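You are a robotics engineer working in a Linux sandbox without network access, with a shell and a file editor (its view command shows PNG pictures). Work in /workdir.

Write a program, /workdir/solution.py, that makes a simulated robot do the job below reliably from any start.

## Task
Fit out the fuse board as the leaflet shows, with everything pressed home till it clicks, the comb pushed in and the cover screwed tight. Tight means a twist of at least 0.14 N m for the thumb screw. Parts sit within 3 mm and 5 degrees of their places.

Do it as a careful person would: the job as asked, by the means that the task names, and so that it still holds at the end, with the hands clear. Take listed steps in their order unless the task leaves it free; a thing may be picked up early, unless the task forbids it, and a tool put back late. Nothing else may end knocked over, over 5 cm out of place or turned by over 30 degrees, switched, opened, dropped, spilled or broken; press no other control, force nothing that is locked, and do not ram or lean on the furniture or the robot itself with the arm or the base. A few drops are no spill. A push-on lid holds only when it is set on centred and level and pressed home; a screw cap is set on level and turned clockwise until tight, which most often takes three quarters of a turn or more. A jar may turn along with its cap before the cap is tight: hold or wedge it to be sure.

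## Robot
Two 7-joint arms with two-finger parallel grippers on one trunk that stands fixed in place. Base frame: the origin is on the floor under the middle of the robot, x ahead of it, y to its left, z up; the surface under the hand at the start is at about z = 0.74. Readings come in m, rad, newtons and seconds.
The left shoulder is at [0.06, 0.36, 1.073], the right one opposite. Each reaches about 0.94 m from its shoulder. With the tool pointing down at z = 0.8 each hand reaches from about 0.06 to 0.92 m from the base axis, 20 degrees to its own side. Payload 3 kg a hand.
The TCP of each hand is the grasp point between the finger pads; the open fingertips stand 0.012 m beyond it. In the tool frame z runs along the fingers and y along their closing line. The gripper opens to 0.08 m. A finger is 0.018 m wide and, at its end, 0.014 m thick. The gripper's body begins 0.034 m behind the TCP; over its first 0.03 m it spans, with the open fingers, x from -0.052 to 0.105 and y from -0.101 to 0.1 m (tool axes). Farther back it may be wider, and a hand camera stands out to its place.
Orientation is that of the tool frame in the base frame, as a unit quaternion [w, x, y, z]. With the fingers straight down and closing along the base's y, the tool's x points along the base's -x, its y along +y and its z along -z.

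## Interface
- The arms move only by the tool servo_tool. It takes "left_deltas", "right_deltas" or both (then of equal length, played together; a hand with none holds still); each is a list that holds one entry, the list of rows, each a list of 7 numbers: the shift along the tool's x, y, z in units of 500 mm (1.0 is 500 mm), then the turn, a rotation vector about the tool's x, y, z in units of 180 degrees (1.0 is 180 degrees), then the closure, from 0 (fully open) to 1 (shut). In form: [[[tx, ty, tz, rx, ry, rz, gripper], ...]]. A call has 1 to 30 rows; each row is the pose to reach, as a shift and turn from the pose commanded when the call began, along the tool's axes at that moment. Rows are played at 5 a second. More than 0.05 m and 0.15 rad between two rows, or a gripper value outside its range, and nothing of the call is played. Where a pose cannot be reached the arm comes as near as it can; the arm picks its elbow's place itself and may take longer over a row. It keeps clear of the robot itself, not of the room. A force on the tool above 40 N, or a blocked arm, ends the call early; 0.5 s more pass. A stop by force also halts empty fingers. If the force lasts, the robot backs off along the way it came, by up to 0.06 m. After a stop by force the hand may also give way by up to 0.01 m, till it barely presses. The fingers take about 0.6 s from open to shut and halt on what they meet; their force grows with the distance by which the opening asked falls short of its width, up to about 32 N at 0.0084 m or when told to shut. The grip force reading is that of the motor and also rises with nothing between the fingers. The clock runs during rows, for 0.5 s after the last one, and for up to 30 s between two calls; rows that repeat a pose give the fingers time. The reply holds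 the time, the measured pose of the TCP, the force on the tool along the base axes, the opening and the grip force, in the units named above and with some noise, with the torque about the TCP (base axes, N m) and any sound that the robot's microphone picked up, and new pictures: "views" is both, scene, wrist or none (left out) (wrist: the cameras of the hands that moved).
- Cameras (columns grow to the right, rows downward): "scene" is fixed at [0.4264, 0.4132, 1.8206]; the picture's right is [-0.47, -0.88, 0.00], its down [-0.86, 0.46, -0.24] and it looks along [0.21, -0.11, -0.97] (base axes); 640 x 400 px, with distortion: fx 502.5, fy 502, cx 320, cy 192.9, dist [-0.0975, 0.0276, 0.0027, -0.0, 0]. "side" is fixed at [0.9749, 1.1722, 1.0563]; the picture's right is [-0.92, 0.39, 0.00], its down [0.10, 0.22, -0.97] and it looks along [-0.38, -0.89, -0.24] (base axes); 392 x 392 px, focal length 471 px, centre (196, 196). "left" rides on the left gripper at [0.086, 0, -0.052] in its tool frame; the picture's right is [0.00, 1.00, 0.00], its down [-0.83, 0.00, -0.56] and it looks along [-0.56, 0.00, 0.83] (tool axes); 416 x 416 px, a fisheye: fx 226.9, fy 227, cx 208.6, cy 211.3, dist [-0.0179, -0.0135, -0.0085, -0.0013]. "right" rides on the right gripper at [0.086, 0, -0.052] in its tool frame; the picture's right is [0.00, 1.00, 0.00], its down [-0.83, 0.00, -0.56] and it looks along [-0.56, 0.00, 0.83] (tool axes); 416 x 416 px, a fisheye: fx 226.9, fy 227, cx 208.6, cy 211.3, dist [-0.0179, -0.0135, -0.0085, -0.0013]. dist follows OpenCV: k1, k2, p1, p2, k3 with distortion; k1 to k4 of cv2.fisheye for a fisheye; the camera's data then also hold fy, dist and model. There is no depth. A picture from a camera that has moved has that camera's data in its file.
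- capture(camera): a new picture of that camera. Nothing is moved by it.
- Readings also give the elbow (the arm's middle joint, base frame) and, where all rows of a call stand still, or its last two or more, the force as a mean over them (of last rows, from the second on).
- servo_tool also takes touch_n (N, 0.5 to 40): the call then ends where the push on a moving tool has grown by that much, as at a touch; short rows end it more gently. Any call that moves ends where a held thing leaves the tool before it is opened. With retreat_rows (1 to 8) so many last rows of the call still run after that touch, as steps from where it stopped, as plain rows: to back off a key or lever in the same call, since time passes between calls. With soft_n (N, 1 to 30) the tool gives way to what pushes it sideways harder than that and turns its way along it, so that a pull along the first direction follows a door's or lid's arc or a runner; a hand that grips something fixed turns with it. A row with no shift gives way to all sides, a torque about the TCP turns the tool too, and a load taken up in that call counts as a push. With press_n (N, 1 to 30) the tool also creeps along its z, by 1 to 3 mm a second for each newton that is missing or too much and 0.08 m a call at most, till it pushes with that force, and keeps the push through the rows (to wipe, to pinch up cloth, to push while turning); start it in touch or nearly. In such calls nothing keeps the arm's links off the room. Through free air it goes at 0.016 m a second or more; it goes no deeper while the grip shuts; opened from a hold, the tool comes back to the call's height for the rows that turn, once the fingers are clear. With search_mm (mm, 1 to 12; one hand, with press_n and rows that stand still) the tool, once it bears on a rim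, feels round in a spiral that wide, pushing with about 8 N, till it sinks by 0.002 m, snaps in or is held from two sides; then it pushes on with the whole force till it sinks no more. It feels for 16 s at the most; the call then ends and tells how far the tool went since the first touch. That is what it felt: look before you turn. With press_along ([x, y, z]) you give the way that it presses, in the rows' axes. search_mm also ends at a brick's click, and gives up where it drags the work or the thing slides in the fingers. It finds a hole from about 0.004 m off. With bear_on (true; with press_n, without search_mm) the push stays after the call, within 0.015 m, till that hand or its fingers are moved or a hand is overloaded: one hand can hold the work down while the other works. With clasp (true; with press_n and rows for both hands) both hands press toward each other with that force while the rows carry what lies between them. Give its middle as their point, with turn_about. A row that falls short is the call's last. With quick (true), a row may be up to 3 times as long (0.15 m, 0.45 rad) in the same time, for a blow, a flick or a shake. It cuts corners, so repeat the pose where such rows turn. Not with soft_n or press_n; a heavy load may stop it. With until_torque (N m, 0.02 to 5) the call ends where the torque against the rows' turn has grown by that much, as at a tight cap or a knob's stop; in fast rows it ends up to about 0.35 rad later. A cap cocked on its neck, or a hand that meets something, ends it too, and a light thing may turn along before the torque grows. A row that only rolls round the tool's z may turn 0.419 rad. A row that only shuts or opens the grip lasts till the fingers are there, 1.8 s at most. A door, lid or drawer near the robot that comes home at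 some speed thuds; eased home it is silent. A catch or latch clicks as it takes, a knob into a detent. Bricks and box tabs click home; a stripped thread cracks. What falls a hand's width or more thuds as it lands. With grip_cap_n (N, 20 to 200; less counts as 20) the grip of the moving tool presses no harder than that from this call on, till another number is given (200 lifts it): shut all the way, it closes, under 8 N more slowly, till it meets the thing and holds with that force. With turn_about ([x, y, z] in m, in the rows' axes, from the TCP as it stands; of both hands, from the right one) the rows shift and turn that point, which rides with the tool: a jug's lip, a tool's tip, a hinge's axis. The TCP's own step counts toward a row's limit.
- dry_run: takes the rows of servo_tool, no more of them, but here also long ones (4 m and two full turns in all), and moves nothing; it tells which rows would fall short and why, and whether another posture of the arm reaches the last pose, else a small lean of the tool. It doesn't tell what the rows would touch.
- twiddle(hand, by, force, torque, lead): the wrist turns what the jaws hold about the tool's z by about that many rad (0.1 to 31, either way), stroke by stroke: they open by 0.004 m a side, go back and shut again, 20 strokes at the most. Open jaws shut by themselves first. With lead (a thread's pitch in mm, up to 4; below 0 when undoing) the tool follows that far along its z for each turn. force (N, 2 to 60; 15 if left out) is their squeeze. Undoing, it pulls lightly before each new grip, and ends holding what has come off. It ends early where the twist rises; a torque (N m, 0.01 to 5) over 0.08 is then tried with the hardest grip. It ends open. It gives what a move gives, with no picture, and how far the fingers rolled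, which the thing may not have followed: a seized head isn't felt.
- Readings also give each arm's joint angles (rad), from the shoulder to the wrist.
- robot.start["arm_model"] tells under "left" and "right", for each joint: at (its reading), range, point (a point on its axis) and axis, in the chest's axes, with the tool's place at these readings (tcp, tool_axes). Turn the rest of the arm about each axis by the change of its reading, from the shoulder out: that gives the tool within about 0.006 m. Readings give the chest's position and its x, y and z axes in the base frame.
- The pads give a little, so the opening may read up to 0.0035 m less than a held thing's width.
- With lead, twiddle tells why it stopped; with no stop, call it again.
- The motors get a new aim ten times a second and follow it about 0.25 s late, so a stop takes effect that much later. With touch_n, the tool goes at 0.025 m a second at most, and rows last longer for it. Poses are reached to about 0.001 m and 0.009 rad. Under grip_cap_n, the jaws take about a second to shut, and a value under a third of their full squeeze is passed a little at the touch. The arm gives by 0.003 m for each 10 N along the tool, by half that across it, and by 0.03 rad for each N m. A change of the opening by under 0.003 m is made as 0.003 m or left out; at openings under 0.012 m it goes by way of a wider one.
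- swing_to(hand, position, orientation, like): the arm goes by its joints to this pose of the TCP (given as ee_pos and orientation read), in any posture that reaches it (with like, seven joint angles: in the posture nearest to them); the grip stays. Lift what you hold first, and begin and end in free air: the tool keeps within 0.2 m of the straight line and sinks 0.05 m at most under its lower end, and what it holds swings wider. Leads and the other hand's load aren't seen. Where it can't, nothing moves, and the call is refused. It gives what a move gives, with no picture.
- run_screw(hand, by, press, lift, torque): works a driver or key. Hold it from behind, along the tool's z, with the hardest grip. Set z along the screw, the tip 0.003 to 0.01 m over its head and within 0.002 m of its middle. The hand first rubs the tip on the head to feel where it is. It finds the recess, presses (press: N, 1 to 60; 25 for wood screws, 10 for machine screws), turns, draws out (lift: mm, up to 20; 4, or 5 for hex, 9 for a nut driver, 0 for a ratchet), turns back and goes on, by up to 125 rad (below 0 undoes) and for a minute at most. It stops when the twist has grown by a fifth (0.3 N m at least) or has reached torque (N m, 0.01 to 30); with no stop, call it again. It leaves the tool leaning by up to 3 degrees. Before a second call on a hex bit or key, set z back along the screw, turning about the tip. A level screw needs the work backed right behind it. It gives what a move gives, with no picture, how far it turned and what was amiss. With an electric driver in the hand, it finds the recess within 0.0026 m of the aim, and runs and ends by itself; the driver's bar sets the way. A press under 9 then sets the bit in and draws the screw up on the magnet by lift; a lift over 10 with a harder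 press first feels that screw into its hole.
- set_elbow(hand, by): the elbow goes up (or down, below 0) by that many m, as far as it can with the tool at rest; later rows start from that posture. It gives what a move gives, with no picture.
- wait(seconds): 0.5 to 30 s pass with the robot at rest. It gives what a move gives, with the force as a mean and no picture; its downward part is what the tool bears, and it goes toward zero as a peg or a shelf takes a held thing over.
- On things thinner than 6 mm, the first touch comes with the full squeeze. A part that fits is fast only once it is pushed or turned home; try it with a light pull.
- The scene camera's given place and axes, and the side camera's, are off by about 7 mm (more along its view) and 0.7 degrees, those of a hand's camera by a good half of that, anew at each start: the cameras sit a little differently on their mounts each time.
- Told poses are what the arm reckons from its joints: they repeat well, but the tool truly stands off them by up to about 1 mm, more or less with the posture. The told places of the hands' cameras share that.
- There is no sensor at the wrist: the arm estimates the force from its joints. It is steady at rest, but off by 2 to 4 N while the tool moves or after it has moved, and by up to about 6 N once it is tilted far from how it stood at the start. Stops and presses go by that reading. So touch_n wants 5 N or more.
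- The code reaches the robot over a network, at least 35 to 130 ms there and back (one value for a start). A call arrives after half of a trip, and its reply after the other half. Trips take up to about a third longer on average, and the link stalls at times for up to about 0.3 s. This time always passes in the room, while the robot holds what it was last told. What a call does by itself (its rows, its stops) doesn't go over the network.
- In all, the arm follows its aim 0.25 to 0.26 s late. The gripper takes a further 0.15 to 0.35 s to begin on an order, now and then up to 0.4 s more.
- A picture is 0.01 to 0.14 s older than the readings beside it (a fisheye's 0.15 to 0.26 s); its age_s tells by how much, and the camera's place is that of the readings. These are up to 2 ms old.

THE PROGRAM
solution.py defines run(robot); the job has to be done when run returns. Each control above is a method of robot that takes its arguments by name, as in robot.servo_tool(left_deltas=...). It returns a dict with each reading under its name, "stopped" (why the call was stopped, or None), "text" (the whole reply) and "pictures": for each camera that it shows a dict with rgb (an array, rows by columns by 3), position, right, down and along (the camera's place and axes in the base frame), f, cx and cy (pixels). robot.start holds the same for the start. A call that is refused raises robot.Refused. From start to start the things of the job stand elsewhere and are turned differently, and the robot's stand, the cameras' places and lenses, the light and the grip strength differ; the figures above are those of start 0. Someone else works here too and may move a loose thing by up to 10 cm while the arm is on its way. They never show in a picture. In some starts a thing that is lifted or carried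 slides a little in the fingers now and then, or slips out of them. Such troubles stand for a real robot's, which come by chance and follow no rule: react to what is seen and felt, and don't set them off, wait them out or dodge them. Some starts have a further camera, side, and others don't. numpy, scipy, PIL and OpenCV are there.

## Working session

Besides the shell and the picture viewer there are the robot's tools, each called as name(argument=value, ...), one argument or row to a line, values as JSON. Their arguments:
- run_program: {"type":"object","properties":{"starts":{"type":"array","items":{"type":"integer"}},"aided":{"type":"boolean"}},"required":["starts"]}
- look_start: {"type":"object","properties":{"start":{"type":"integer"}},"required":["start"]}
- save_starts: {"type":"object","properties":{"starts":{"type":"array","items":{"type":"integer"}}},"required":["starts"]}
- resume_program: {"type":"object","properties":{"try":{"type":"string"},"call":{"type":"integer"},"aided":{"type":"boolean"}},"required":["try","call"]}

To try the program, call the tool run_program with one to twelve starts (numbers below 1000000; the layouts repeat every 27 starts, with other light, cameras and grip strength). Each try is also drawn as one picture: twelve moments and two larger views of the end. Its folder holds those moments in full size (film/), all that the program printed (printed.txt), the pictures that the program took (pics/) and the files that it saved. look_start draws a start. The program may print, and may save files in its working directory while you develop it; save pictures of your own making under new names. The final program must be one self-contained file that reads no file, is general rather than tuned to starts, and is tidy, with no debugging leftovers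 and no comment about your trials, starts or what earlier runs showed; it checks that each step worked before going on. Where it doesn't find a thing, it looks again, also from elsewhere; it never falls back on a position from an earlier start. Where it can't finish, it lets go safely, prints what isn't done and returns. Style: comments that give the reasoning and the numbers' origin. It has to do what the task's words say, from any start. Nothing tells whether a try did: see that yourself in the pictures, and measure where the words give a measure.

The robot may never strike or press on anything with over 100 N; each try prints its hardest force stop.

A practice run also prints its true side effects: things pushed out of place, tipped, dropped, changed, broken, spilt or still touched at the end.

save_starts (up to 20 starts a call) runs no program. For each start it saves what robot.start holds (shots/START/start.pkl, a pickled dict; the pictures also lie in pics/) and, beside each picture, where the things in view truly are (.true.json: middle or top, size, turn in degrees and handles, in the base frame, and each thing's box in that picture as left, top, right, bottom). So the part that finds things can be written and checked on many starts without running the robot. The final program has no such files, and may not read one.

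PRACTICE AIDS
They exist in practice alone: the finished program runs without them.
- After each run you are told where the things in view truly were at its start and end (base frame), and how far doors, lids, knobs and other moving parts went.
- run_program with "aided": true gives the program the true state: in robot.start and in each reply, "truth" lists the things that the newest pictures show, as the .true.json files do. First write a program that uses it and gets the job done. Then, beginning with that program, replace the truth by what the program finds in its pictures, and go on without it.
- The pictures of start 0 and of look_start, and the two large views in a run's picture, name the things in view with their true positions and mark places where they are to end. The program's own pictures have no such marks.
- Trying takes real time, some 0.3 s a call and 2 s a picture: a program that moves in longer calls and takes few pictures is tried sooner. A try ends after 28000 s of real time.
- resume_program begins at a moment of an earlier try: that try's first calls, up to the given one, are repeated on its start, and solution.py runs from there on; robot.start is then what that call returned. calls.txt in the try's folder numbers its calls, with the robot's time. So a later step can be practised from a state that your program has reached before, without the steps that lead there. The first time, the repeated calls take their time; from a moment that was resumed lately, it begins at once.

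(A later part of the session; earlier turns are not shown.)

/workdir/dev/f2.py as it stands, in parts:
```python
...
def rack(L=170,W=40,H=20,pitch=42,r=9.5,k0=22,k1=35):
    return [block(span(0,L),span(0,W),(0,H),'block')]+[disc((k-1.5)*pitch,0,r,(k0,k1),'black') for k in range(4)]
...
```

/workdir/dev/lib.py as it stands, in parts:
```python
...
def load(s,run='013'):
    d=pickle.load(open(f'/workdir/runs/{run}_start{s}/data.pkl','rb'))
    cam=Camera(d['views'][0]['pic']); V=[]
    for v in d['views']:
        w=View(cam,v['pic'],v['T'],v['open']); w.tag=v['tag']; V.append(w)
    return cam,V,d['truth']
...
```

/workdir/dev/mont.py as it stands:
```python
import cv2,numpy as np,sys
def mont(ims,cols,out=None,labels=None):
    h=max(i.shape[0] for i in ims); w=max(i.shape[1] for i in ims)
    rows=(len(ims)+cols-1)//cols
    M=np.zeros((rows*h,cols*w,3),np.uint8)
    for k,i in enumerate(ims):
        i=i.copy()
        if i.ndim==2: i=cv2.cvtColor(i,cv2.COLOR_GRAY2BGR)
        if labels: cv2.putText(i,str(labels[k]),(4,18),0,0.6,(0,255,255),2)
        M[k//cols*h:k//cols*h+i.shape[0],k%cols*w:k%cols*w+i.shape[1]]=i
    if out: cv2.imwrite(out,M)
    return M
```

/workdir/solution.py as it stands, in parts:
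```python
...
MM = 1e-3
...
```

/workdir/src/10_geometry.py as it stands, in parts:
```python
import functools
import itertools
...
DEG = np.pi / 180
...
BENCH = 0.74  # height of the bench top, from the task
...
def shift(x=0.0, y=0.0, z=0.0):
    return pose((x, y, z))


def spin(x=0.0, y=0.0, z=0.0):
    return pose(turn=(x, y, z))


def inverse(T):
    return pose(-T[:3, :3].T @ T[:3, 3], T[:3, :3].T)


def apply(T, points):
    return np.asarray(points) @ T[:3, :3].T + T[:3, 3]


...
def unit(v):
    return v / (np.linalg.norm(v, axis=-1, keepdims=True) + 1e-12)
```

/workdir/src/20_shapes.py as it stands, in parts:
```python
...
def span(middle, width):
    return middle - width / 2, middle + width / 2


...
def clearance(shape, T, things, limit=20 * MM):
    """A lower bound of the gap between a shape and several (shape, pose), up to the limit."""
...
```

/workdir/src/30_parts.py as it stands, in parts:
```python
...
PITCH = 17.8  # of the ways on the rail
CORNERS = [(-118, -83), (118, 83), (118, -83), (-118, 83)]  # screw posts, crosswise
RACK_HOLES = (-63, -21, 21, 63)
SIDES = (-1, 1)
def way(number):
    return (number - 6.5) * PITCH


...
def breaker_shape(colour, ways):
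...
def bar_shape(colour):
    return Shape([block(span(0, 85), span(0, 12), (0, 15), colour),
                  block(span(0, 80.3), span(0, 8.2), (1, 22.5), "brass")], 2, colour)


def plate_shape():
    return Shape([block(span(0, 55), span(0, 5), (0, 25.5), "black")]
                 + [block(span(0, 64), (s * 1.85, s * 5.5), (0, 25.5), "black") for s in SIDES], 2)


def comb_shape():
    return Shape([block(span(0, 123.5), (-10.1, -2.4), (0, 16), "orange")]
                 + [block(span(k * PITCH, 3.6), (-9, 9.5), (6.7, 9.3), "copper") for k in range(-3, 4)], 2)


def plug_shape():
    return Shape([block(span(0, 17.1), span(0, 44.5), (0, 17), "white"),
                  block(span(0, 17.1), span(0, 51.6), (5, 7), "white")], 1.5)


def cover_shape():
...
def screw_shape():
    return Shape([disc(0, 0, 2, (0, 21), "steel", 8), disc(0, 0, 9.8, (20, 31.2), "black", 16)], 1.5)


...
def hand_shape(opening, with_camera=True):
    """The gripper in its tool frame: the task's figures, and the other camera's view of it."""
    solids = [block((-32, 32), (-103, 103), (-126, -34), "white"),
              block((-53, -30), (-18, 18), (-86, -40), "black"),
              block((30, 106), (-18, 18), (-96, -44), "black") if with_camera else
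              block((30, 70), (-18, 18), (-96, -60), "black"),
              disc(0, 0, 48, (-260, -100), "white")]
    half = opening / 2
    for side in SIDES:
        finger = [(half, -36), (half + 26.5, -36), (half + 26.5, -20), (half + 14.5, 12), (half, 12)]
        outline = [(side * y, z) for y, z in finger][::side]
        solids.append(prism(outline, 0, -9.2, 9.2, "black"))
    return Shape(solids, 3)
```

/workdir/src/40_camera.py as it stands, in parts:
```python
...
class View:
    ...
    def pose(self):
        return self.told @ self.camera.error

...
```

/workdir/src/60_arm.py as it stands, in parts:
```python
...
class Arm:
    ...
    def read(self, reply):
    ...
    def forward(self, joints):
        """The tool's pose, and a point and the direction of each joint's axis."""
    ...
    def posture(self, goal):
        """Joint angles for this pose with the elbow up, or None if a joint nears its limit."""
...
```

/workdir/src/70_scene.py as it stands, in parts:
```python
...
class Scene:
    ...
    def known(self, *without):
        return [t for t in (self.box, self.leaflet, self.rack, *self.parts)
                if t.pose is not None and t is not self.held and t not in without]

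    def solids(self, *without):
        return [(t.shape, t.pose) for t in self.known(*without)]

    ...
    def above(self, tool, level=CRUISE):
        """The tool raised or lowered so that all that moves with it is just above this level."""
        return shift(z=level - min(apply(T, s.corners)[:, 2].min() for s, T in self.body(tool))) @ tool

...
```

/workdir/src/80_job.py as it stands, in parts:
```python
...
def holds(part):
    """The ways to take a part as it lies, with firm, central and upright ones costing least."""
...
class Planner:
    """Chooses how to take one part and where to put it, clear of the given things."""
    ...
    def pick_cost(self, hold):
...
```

```bash
cd /workdir; ls src dev /tmp/found*.pkl; cat > dev/t8.py <<'E'
exec(open('dev/lib.py').read())
class R: start=pickle.load(open('shots/0/start.pkl','rb'))
s=2
sc=Scene(R); e,g,Ts=pickle.load(open(f'/tmp/found{s}.pkl','rb'))
sc.box.pose,sc.leaflet.pose,cv,sc.rack.pose=Ts[:4]; P=sc.parts
idx={4:4,5:5,6:6,7:7,8:10,9:11,10:8,11:9,0:12,1:13,12:14,2:15,3:16,14:17,15:18}
for k,i in idx.items(): P[k].pose=Ts[i]
for k in (0,2,12):
    p=P[k]; pl=Planner(sc,p,sc.solids(p)); print(p.name,len(pl.holds))
    for h in pl.holds[:60:6]:
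        T=p.pose@h.grasp; S=p.on.pose@p.seat@h.grasp; hd=hand_shape(round(h.width/MM+5))
        print('  ',round(h.cost,1),(h.grasp[:3,3]*1e3).round(1),h.grasp[:3,2].round(2),'w',round(h.width*1e3),'pick',round(pl.pick_cost(h),1),[sc.arm.posture(X) is not None for X in (T,sc.above(T))],'seat gap',[(t.name,round(clearance(hd,S,[(t.shape,t.pose)])*1e3,1)) for t in (sc.box,sc.leaflet)])
E
OMP_NUM_THREADS=1 OPENBLAS_NUM_THREADS=1 python dev/t8.py
```

```text
/tmp/found0.pkl
/tmp/found1.pkl
/tmp/found11.pkl
/tmp/found13.pkl
/tmp/found16.pkl
/tmp/found17.pkl
/tmp/found2.pkl
/tmp/found21.pkl
/tmp/found3.pkl
/tmp/found4.pkl
/tmp/found5.pkl
/tmp/found8.pkl

dev:
ba0.py
base0.py
cal0.npy
cam.py
e1.py
e2.py
e3.py
e4.py
e5.py
e6.py
e7.py
f1.py
f2.py
f3.py
fitlib.py
fits.pkl
hand1.py
hand2.py
hs.py
leaf.py
leaf2.py
lib.py
mont.py
o1.py
o2.py
r5.sh
show.py
t1.py
t2.py
t3.py
t4.py
t5.py
t6.py
t7.py
tab.py

src:
10_geometry.py
20_shapes.py
30_parts.py
40_camera.py
50_search.py
60_arm.py
65_kit.py
70_scene.py
80_job.py
neutral bar 348
   0.8 [ 0.  0. 15.] [-0.  0. -1.] w 12 pick inf [True, True] seat gap [('box', np.float32(-0.0)), ('leaflet', np.float32(-1.9))]
   1.0 [ 0.  0. 18.] [-0.  0. -1.] w 12 pick inf [True, True] seat gap [('box', np.float32(3.0)), ('leaflet', np.float32(-1.6))]
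   1.5 [14.2  0.  15. ] [-0.  0. -1.] w 12 pick inf [True, True] seat gap [('box', np.float32(-0.0)), ('leaflet', np.float32(-1.7))]
   1.6 [14.2  0.  15. ] [ 0.17  0.   -0.98] w 12 pick inf [True, True] seat gap [('box', np.float32(-1.1)), ('leaflet', np.float32(-1.6))]
   1.6 [ 0.  0. 18.] [-0.34  0.   -0.94] w 12 pick inf [False, True] seat gap [('box', np.float32(0.6)), ('leaflet', np.float32(0.4))]
   1.7 [-14.2   0.   18. ] [-0.  0. -1.] w 12 pick inf [True, True] seat gap [('box', np.float32(-0.0)), ('leaflet', np.float32(-1.8))]
   1.9 [-14.2   0.   18. ] [-0.17  0.   -0.98] w 12 pick inf [True, True] seat gap [('box', np.float32(1.4)), ('leaflet', np.float32(-1.8))]
   2.3 [14.2  0.  18. ] [ 0.34  0.   -0.94] w 12 pick inf [True, True] seat gap [('box', np.float32(0.6)), ('leaflet', np.float32(-1.8))]
   2.5 [34.5  0.  15. ] [-0.  0. -1.] w 12 pick inf [True, True] seat gap [('box', np.float32(-6.5)), ('leaflet', np.float32(-1.1))]
   2.5 [ 0.  0. 18.] [ 0.53  0.   -0.85] w 12 pick inf [True, True] seat gap [('box', np.float32(-7.2)), ('leaflet', np.float32(-1.8))]
left entry plate 3136
   0.0 [ 0.  0. 17.] [ 0.  0. -1.] w 11 pick inf [True, True] seat gap [('box', np.float32(6.5)), ('leaflet', np.float32(-1.7))]
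   0.2 [ 0.  0. 17.] [ 0.17  0.   -0.98] w 11 pick inf [True, True] seat gap [('box', np.float32(0.6)), ('leaflet', np.float32(-1.7))]
   0.2 [ 0.   0.  17.5] [-0.17  0.   -0.98] w 11 pick inf [True, True] seat gap [('box', np.float32(5.0)), ('leaflet', np.float32(-1.8))]
   0.4 [ 0.   0.  20.5] [-0.17  0.   -0.98] w 11 pick inf [True, True] seat gap [('box', np.float32(6.5)), ('leaflet', np.float32(-1.4))]
   0.5 [10.7  0.  17. ] [ 0.  0. -1.] w 11 pick inf [True, True] seat gap [('box', np.float32(6.5)), ('leaflet', np.float32(-1.4))]
   0.6 [ 0.   0.  17.5] [ 0.  0. -1.] w 64 pick 0.0 [True, True] seat gap [('box', np.float32(-7.7)), ('leaflet', 20.0)]
   0.6 [ 0.   0.5 17. ] [ 0.  0. -1.] w 64 pick 0.0 [True, True] seat gap [('box', np.float32(-8.2)), ('leaflet', 20.0)]
   0.6 [ 0.  0. 23.] [-0.17  0.   -0.98] w 11 pick inf [True, True] seat gap [('box', np.float32(8.6)), ('leaflet', np.float32(-1.7))]
   0.6 [ 0.   0.  17.5] [-0.34  0.   -0.94] w 11 pick 0.2 [True, True] seat gap [('box', np.float32(3.8)), ('leaflet', np.float32(-1.9))]
   0.7 [ 0.  -3.  17.5] [ 0.  0. -1.] w 64 pick 0.0 [True, True] seat gap [('box', np.float32(-7.7)), ('leaflet', 20.0)]
comb 450
   1.6 [ 0.  -6.2 19. ] [ 0.  0. -1.] w 8 pick inf [True, True] seat gap [('box', np.float32(19.1)), ('leaflet', 20.0)]
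   1.7 [ 0.  -6.2 19. ] [ 0.17  0.   -0.98] w 8 pick inf [True, True] seat gap [('box', np.float32(17.3)), ('leaflet', 20.0)]
   1.7 [ 0.  -6.2 16. ] [-0.17  0.   -0.98] w 8 pick inf [True, True] seat gap [('box', np.float32(12.0)), ('leaflet', 20.0)]
   2.1 [ 0.  -6.2 19. ] [-0.34  0.   -0.94] w 8 pick inf [False, True] seat gap [('box', np.float32(12.0)), ('leaflet', 20.0)]
   2.3 [-20.6  -6.2  16. ] [ 0.  0. -1.] w 8 pick inf [True, True] seat gap [('box', np.float32(12.7)), ('leaflet', 20.0)]
   2.3 [20.6 -6.2 16. ] [ 0.  0. -1.] w 8 pick inf [True, True] seat gap [('box', np.float32(12.6)), ('leaflet', 20.0)]
   2.4 [-20.6  -6.2  19. ] [-0.17  0.   -0.98] w 8 pick inf [True, True] seat gap [('box', np.float32(10.5)), ('leaflet', 20.0)]
   2.5 [-20.6  -6.2  16. ] [ 0.17  0.   -0.98] w 8 pick inf [True, True] seat gap [('box', np.float32(13.1)), ('leaflet', 20.0)]
   2.5 [20.6 -6.2 16. ] [-0.17  0.   -0.98] w 8 pick inf [True, True] seat gap [('box', np.float32(13.0)), ('leaflet', 20.0)]
   2.8 [20.6 -6.2 16. ] [-0.34  0.   -0.94] w 8 pick inf [False, True] seat gap [('box', np.float32(12.0)), ('leaflet', 20.0)]
```

```bash
cd /workdir; cat > src/65_kit.py <<'E'


# --------------------------------------------------------------------------------------
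# The parts: where they go, and where they can be held.
# --------------------------------------------------------------------------------------

# Points all over a finger's pad, in the tool frame.
PAD = np.array([(x, 0, z) for x in np.linspace(-7.5, 7.5, 6) for z in np.linspace(-6.5, 10.5, 9)]) * MM
HALF_TURNS = [spin(), spin(z=np.pi), spin(y=np.pi), spin(x=np.pi)]
ON_END = [spin(y=side * np.pi / 2) for side in SIDES]
ON_SIDE = [spin(x=side * np.pi / 2) for side in SIDES]


def shift_mm(x=0.0, y=0.0, z=0.0):
    return shift(x * MM, y * MM, z * MM)


def tipped(angle, edge):
    """Tips a part toward the box's front by this many degrees, about its foot's edge at this y."""
    return shift_mm(y=edge) @ spin(x=angle * DEG) @ shift_mm(y=-edge)


class Faces:
    """Two opposite faces of a part, across an axis: those of a block, given in millimetres."""

    def __init__(self, axis, *extents, turn=0.0, cost=0.0):
        self.low, self.high = np.transpose(extents) * MM
        self.frame, self.cost = spin(z=turn), cost
        self.closing = self.frame[:3, axis]
        self.width = self.high[axis] - self.low[axis]
        middle, half = (self.low + self.high) / 2, (self.high - self.low) / 2
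        # Places for the TCP: dense near the borders, where the depth of the grip is decided.
        outward = [np.r_[0, h / 3, h * 0.6, h + np.array([-8, -5, -2, 1, 3.5, 6.5]) * MM].clip(0) for h in half]
        offsets = [np.unique(np.round(np.r_[-d, d] / (0.5 * MM))) * 0.5 * MM for d in outward]
        offsets[axis] = [0]
        self.points = apply(self.frame, middle + np.array(list(itertools.product(*offsets))))

    def contact(self, axes):
        """For a tool with these axes at each of the places: the share of its pad on the faces."""
        points = (self.points[:, None] + PAD @ axes.T) @ self.frame[:3, :3]
        return ((points > self.low) & (points < self.high)).all(2).mean(1)


class Thing:
    def __init__(self, name, shape):
        self.name, self.shape = name, shape
        self.pose = None  # in the base frame; None while it is not known
        self.loose = False  # whether it may be taken out of the way


class Part(Thing):
    """A thing to be fitted. `seat` is its pose in the thing `on` which it goes."""

    turns = HALF_TURNS[:1]  # about its middle, that leave it the same
    entries = [(0, shift_mm(z=1))]  # cost and pose, in the seat's frame, where it may be let go
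    rests = []  # other ways to set it down, each with the number of regrips still to come

    def __init__(self, name, shape, on, seat, faces):
        super().__init__(name, shape)
        self.on, self.seat, self.faces = on, shift_mm(*seat), faces
        middle = shift(z=shape.middle[2])
        self.twins = [middle @ turn @ inverse(middle) for turn in self.turns]
        self.loose = True
        self.home = False

    def offset(self):
        """The part's pose in the frame of its seat, for the twin that fits best."""
        T = inverse(self.on.pose @ self.seat) @ self.pose
        return max((T @ twin for twin in self.twins), key=np.trace)


class Bar(Part):
    turns = HALF_TURNS[:2]
    # Upright, the hand's body often meets the leaflet. A bar that is let go tipped by less
    # than 28 degrees falls back onto its foot.
    entries = [(angle / 7, shift_mm(z=1) @ tipped(angle, -6)) for angle in (0, 6, 11, 16, 20)]
    rests = [(1, T) for T in ON_END] + [(2, T) for T in ON_SIDE]

    def __init__(self, name, colour, box, x):
        super().__init__(name, bar_shape(colour), box, (x, 66, 4),
                         [Faces(1, span(0, 85), span(0, 12), (0, 15)), Faces(2, span(0, 80), span(0, 8.2), (0, 22.5))])


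class Plate(Part):
    turns = HALF_TURNS
    # Held by its ends, it goes in until the fingertips are just above the wall.
    entries = [(height / 20, shift_mm(z=height)) for height in (1, 8, 11, 14)]
    rests = [(1, T) for T in ON_SIDE]

    def __init__(self, name, box, x):
        extents = span(0, 64), span(0, 11), (0, 25.5)
        super().__init__(name, plate_shape(), box, (x, 93.5, 8.5), [Faces(axis, *extents) for axis in range(3)])


class Breaker(Part):
    rests = [(1, T) for T in ON_END + ON_SIDE]

    def __init__(self, name, colour, box, first, ways=1):
        xs = span(0, ways * PITCH - 0.35)
        faces = [Faces(1, xs, span(0, 44.85), (49.3, 67.4)), Faces(0, xs, span(0, 82), (5.5, 49.3), cost=1),
                 Faces(0, xs, span(0, 44.85), (30, 67.4), cost=1)]
        faces += [Faces(2, xs, span(side * 31.7, 18.6), (0, 49.3), cost=1) for side in SIDES]
        super().__init__(name, breaker_shape(colour, ways), box, (way(first + (ways - 1) / 2), 0, 5.8), faces)


class Comb(Part):
    turns = HALF_TURNS[::2]
    # It is laid on the ribs where a finger still fits between its spine and the breakers.
    entries = [(angle / 10, shift_mm(y=-22.5, z=0.3) @ tipped(angle, -10.1)) for angle in (5, 10, 15)]
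    # Stood on end and leaning toward its pins, it falls over onto one of its feet.
    rests = [(1, T @ spin(z=10 * DEG * T[2, 0])) for T in ON_END]

    def __init__(self, box):
        extents = span(0, 123.5), (-10.1, -2.4)
        super().__init__("comb", comb_shape(), box, (way(7), -38.6, 25.4),
                         [Faces(1, *extents, (0, 16)), Faces(2, *extents, (0, 16))])


class Cover(Part):
    def __init__(self, box):
        super().__init__("cover", cover_shape(), box, (0, 0, 33.5),
                         [Faces(0, span(side * 118.85, 11.7), span(0, 42), (31, 47)) for side in SIDES])


class Plug(Part):
    turns = HALF_TURNS[:2]
    rests = [(1, T) for T in ON_END + ON_SIDE]

    def __init__(self, name, cover, number):
        xs = span(0, 17.1)
        super().__init__(name, plug_shape(), cover, (way(number), 0, 26),
                         [Faces(1, xs, span(0, 44.5), (7, 17)), Faces(1, xs, span(0, 51.6), (0, 17), cost=1),
                          Faces(0, xs, span(0, 44.5), (0, 17), cost=0.5), Faces(2, xs, span(0, 44.5), (0, 17))])


class Screw(Part):
    turns = [spin(z=k * np.pi / 3) for k in range(6)]
    rests = [(1, spin(x=side * 69 * DEG)) for side in SIDES]  # on its tip and the knob's rim

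    def __init__(self, name, cover, corner):
        super().__init__(name, screw_shape(), cover, (*corner, 11),
                         [Faces(0, span(0, 19.6), span(0, 14), (20, 31.2), turn=k * np.pi / 6) for k in range(6)])


def leaflet_order(box):
    """The parts in the order of the leaflet's ten steps."""
    cover = Cover(box)
    singles = enumerate(("yellow", "blue", "grey", "grey", "red", "green"), 5)
    return [Bar("neutral bar", "blue", box, -52), Bar("earth bar", "green", box, 52),
            Plate("left entry plate", box, -50), Plate("right entry plate", box, 50),
            Breaker("main switch", "red", box, 1, 2), Breaker("residual current switch", "blue", box, 3, 2),
            *(Breaker(f"{colour} breaker {number}", colour, box, number) for number, colour in singles),
            Comb(box), cover,
            *(Plug(f"blanking plug {number}", cover, number) for number in (11, 12)),
            *(Screw(f"thumb screw {number}", cover, corner) for number, corner in enumerate(CORNERS, 1))]
E
mv src/80_job.py src/75_plan.py; cat > src/75_plan.py <<'E'


# --------------------------------------------------------------------------------------
# Choosing grips. Costs are in one currency: 1 is about as bad as leaning the tool by 25 degrees.
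# --------------------------------------------------------------------------------------

LEANS = np.array([0, -10, 10, -20, 20, -32, 32, -45, 45, -58, 58]) * DEG
BLOCKER = 5  # the cost of first taking another part out of the way


def lean_cost(axes):
    """For a tool with these axes: upright is best, and the fingers have to close sideways."""
    lean = np.arccos(np.clip(-axes[2, 2], -1, 1))
    return (lean / (30 * DEG)) ** 2 + 0.5 * lean if lean < 60 * DEG and abs(axes[2, 1]) < 0.6 else np.inf


def room(scene, tool, opening, things, least=MM):
    """The cost of coming straight down to this pose, and the loose things that are in the way."""
    hand = hand_shape(round(opening / MM))
    postures = [scene.arm.posture(T) for T in (tool, scene.above(tool))]
    if apply(tool, hand.corners)[:, 2].min() < BENCH + MM or any(joints is None for joints in postures):
        return np.inf, []
    # The wrist, about 65 mm in radius, has to stay above the things too.
    if scene.arm.forward(postures[0])[1][5, 2] < BENCH + 0.15:
        return np.inf, []
    cost, blockers = 4 * max(0, 0.8 - min(joints[3] for joints in postures)), []
    for thing in things:
        gap = 20 * MM
        for height in (0, 0.012, 0.03, 0.055, 0.09):
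            gap = clearance(hand, shift(z=height) @ tool, [(thing.shape, thing.pose)], gap)
            if gap < least or gap == 20 * MM:
                break
        if gap >= least:
            cost += 2 * max(0, 1 - gap / (6 * MM)) ** 2
        elif thing.loose:
            cost += BLOCKER
            blockers.append(thing)
        else:
            return np.inf, []
    return cost, blockers


class Hold:
    """A way to hold a part: `grasp` is the tool's pose in the part's frame."""

    def __init__(self, scene, part, grasp, width):
        self.scene, self.part, self.grasp, self.width = scene, part, grasp, width
        self.opening, self.blockers = None, []
        # Shut on the part, only the pads may touch it.
        hand = hand_shape(round(width / MM) + 3)
        self.possible = clearance(hand, grasp, [(part.shape, np.eye(4))], MM) > 0.6 * MM

    @functools.cached_property
    def pick_cost(self):
        """The cost of the room around the part; the fingers open as wide as that allows."""
        best = np.inf
        for play, extra in ((7 * MM, 0), (4 * MM, 0.4), (2.5 * MM, 1.2)):
            opening = min(self.width + 2 * play, 0.08)
            if best > extra + 0.3:
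                cost, blockers = room(self.scene, self.part.pose @ self.grasp, opening, self.scene.known(self.part))
                if cost + extra < best:
                    best, self.opening, self.blockers = cost + extra, opening, blockers
        return best


def approaches(part):
    """Per direction of the tool: its axes, the faces, and places on them with their costs.

    Firm, central and upright grips cost least.
    """
    up = part.pose[2, :3]
    for faces in part.faces:
        down = unit((faces.closing @ up) * faces.closing - up)
        lever = np.linalg.norm(np.cross(faces.points - part.shape.middle, up), axis=1)
        heights = apply(part.pose, faces.points)[:, 2]
        for side, lean in itertools.product(SIDES, LEANS):
            closing = side * faces.closing
            axes = np.c_[np.cross(closing, down), closing, down] @ spin(y=lean)[:3, :3]
            cost = faces.cost + lean_cost(part.pose[:3, :3] @ axes)
            if np.isfinite(cost):
                contact = faces.contact(axes)
                costs = cost + (lever - lever.min()) / (15 * MM) + 3 * (1 - np.sqrt(contact))
                tips = heights + 12 * MM * (up @ axes[:, 2]) - 9 * MM * abs(up @ axes[:, 0])
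                usable = (contact > 0.15) & (tips > BENCH + MM)
                yield axes, faces, faces.points[usable], costs[usable]


def plan(scene, part, targets):
    """The best (hold, number of the target) to bring a part to one of several (cost, pose)."""
    ways = list(approaches(part))
    options = [np.c_[costs + extra + lean_cost(T[:3, :3] @ axes), np.broadcast_to((i, k), (len(costs), 2)), np.arange(len(costs))]
               for i, (axes, _, _, costs) in enumerate(ways) for k, (extra, T) in enumerate(targets)]
    options = np.concatenate(options or [np.zeros((0, 4))])
    options = options[np.isfinite(options[:, 0])]
    options = options[options[:, 0].argsort(kind="stable")]
    holds, tries, best, chosen = {}, collections.Counter(), np.inf, None
    budget = 1500
    for cost, (i, k, j) in zip(options[:, 0], options[:, 1:].astype(int).tolist()):
        if cost > best - 0.3 or budget < 0:
            break
        # Neighbouring places mostly fail alike, so each direction only gets a few tries.
        if tries[i, k] >= 12:
            continue
        axes, faces, points, _ = ways[i]
        if (i, j) not in holds:
            holds[i, j] = Hold(scene, part, pose(points[j], axes), faces.width)
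        hold = holds[i, j]
        if hold.possible:
            tries[i, k] += 1
            budget -= 1 if best > BLOCKER + cost else 10
            cost += hold.pick_cost
            if cost < best:
                extra, blockers = room(scene, targets[k][1] @ hold.grasp, hold.width + 5 * MM, scene.known(part), 0.5 * MM)
                if cost + extra < best:
                    best, chosen = cost + extra, (hold, k, hold.blockers + blockers)
    return chosen
E
sed -i 's/^import functools/import collections\nimport functools/' src/10_geometry.py
python - <<'E'
s=open('/workdir/src/30_parts.py').read()
s=s.replace("(-103, 103)","(-102, 102)")
open('/workdir/src/30_parts.py','w').write(s)
E
cat > dev/t7.py <<'E'
exec(open('dev/lib.py').read())
class R: start=pickle.load(open('shots/0/start.pkl','rb'))
for s in [int(a) for a in sys.argv[1:]]:
    sc=Scene(R); e,g,Ts=pickle.load(open(f'/tmp/found{s}.pkl','rb'))
    sc.box.pose,sc.leaflet.pose,cv,sc.rack.pose=Ts[:4]; P=sc.parts
    idx={4:4,5:5,6:6,7:7,8:10,9:11,10:8,11:9,0:12,1:13,12:14,2:15,3:16,14:17,15:18}
    for k,i in idx.items(): P[k].pose=Ts[i]
    P[13].pose=cv
    for p,x in zip(P[16:],RACK_HOLES): p.pose=sc.rack.pose@shift(x*MM,0,5.2*MM)
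    o=f'start {s}: '
    for p in P:
        t0=time.time(); E=[(c,p.seat@e@tw,i,tw) for i,(c,e) in enumerate(p.entries) for tw in p.twins]
        r=plan(sc,p,[(c,p.on.pose@T) for c,T,_,_ in E]); dt=time.time()-t0; tw=np.eye(4)
        if r:
            h,k,bl=r; tw=E[k][3]; lean=round(np.arccos(min(1,-h.grasp[2,2]))/DEG)
            if bl or dt>3 or E[k][2] or lean or len(sys.argv)==2: o+=f"[{p.name[:5]}{p.name[-2:]} e{E[k][2]} {(h.grasp[:3,3]*1e3).round().astype(int)} l{lean} w{round(h.width*1e3)} B{len(bl)} {dt:.0f}s] "
        else: o+=f'[{p.name} NONE {dt:.0f}s] '
        p.pose=p.on.pose@p.seat@tw; p.home=True; p.loose=False
    print(o,flush=True)
E
export OMP_NUM_THREADS=1 OPENBLAS_NUM_THREADS=1; (python dev/t7.py 0 1 2 3 4 5 > /tmp/o1 & python dev/t7.py 8 11 13 16 17 21 >/tmp/o2; wait); cat /tmp/o1 /tmp/o2
```

```text
start 0: [neutrar e1 [ 0  0 22] l0 w12 B0 1s] [earthar e0 [ 0  0 22] l0 w12 B1 1s] [left entry plate NONE 5s] [right entry plate NONE 4s] [combmb e1 [ 0 -6 22] l0 w8 B0 0s] [coverer e0 [119  -7  48] l10 w12 B0 2s] [thumb screw 3 NONE 8s] [thumb screw 4 NONE 8s] 
start 1: [neutrar e1 [ 0  0 18] l0 w12 B0 1s] [earthar e1 [-14   0  18] l0 w12 B0 1s] [left entry plate NONE 5s] [right entry plate NONE 4s] [combmb e1 [ 0 -6 22] l0 w8 B0 0s] [coverer e0 [119  -7  50] l10 w12 B0 3s] [blanking plug 11 NONE 9s] [thumb screw 3 NONE 9s] [thumb screw 4 NONE 9s] 
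start 2: [neutrar e0 [14  0 22] l10 w12 B0 1s] [earthar e0 [ 0  0 22] l10 w12 B0 1s] [left entry plate NONE 4s] [rightte e3 [ 0  0 18] l10 w11 B0 2s] [combmb e1 [ 0 -6 22] l0 w8 B0 0s] [thumb screw 3 NONE 6s] [thumb screw 4 NONE 9s] 
start 3: [neutrar e3 [ 0  0 22] l10 w12 B1 3s] [earthar e3 [14  0 22] l20 w12 B1 3s] [left entry plate NONE 8s] [right entry plate NONE 5s] [combmb e1 [-20  -6  22] l10 w8 B0 1s] [coverer e0 [119 -12  48] l10 w12 B0 2s] [thumb screw 3 NONE 8s] [thumb screw 4 NONE 8s] 
start 4: [neutrar e1 [ 0  0 22] l0 w12 B0 1s] [earthar e1 [ 0  0 18] l0 w12 B0 0s] [left entry plate NONE 4s] [right entry plate NONE 2s] [combmb e1 [ 0 -6 22] l0 w8 B0 0s] [thumb screw 1 NONE 8s] 
start 5: [earthar e0 [ 0  0 22] l10 w12 B1 1s] [left te e3 [ 0  0 27] l0 w11 B0 3s] [right entry plate NONE 4s] [combmb e1 [-20  -6  22] l0 w8 B0 1s] [blank12 e0 [-7  0 24] l32 w44 B0 4s] [thumb screw 1 NONE 8s] [thumb screw 2 NONE 7s] 
start 8: [neutrar e1 [ 0  0 22] l0 w12 B2 3s] [earthar e1 [14  0 18] l0 w12 B1 2s] [left entry plate NONE 2s] [right entry plate NONE 4s] [combmb e1 [-20  -6  22] l0 w8 B0 0s] [coverer e0 [119 -12  48] l10 w12 B0 1s] [blanking plug 11 NONE 8s] [thumb screw 1 NONE 9s] [thumb screw 2 NONE 7s] 
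start 11: [earthar e0 [ 0  0 18] l0 w12 B2 2s] [left te e3 [ 0  0 20] l0 w11 B0 1s] [rightte e3 [ 0  0 21] l0 w11 B0 1s] [combmb e1 [-20  -6  22] l0 w8 B0 0s] [blank11 e0 [ 7  0 20] l10 w44 B0 2s] [thumb screw 1 NONE 8s] [thumb screw 2 NONE 6s] 
start 13: [earthar e0 [ 0  0 18] l0 w12 B1 1s] [left te e3 [ 0  0 27] l10 w11 B0 4s] [right entry plate NONE 5s] [combmb e1 [-20  -6  22] l0 w8 B0 0s] [thumb screw 1 NONE 9s] [thumb screw 2 NONE 8s] 
start 16: [neutrar e0 [14  0 18] l10 w12 B0 1s] [earthar e0 [ 0  0 22] l20 w12 B0 1s] [left te e3 [ 0  0 27] l0 w11 B0 2s] [rightte e3 [ 0  0 21] l0 w11 B0 1s] [combmb e1 [-20  -6  22] l0 w8 B0 0s] [blank12 e0 [-3  0 24] l32 w44 B0 4s] [thumb screw 1 NONE 9s] 
start 17: [earthar e1 [ 0  0 22] l10 w12 B1 2s] [left entry plate NONE 3s] [right entry plate NONE 5s] [combmb e1 [ 0 -6 22] l0 w8 B0 0s] [thumb screw 3 NONE 8s] [thumb screw 4 NONE 8s] 
start 21: [neutrar e3 [ 0  0 18] l0 w12 B0 2s] [earthar e2 [ 0  0 22] l0 w12 B1 2s] [left entry plate NONE 2s] [right entry plate NONE 4s] [combmb e1 [ 0 -6 22] l0 w8 B0 0s] [thumb screw 1 NONE 9s] [thumb screw 2 NONE 8s] 
```

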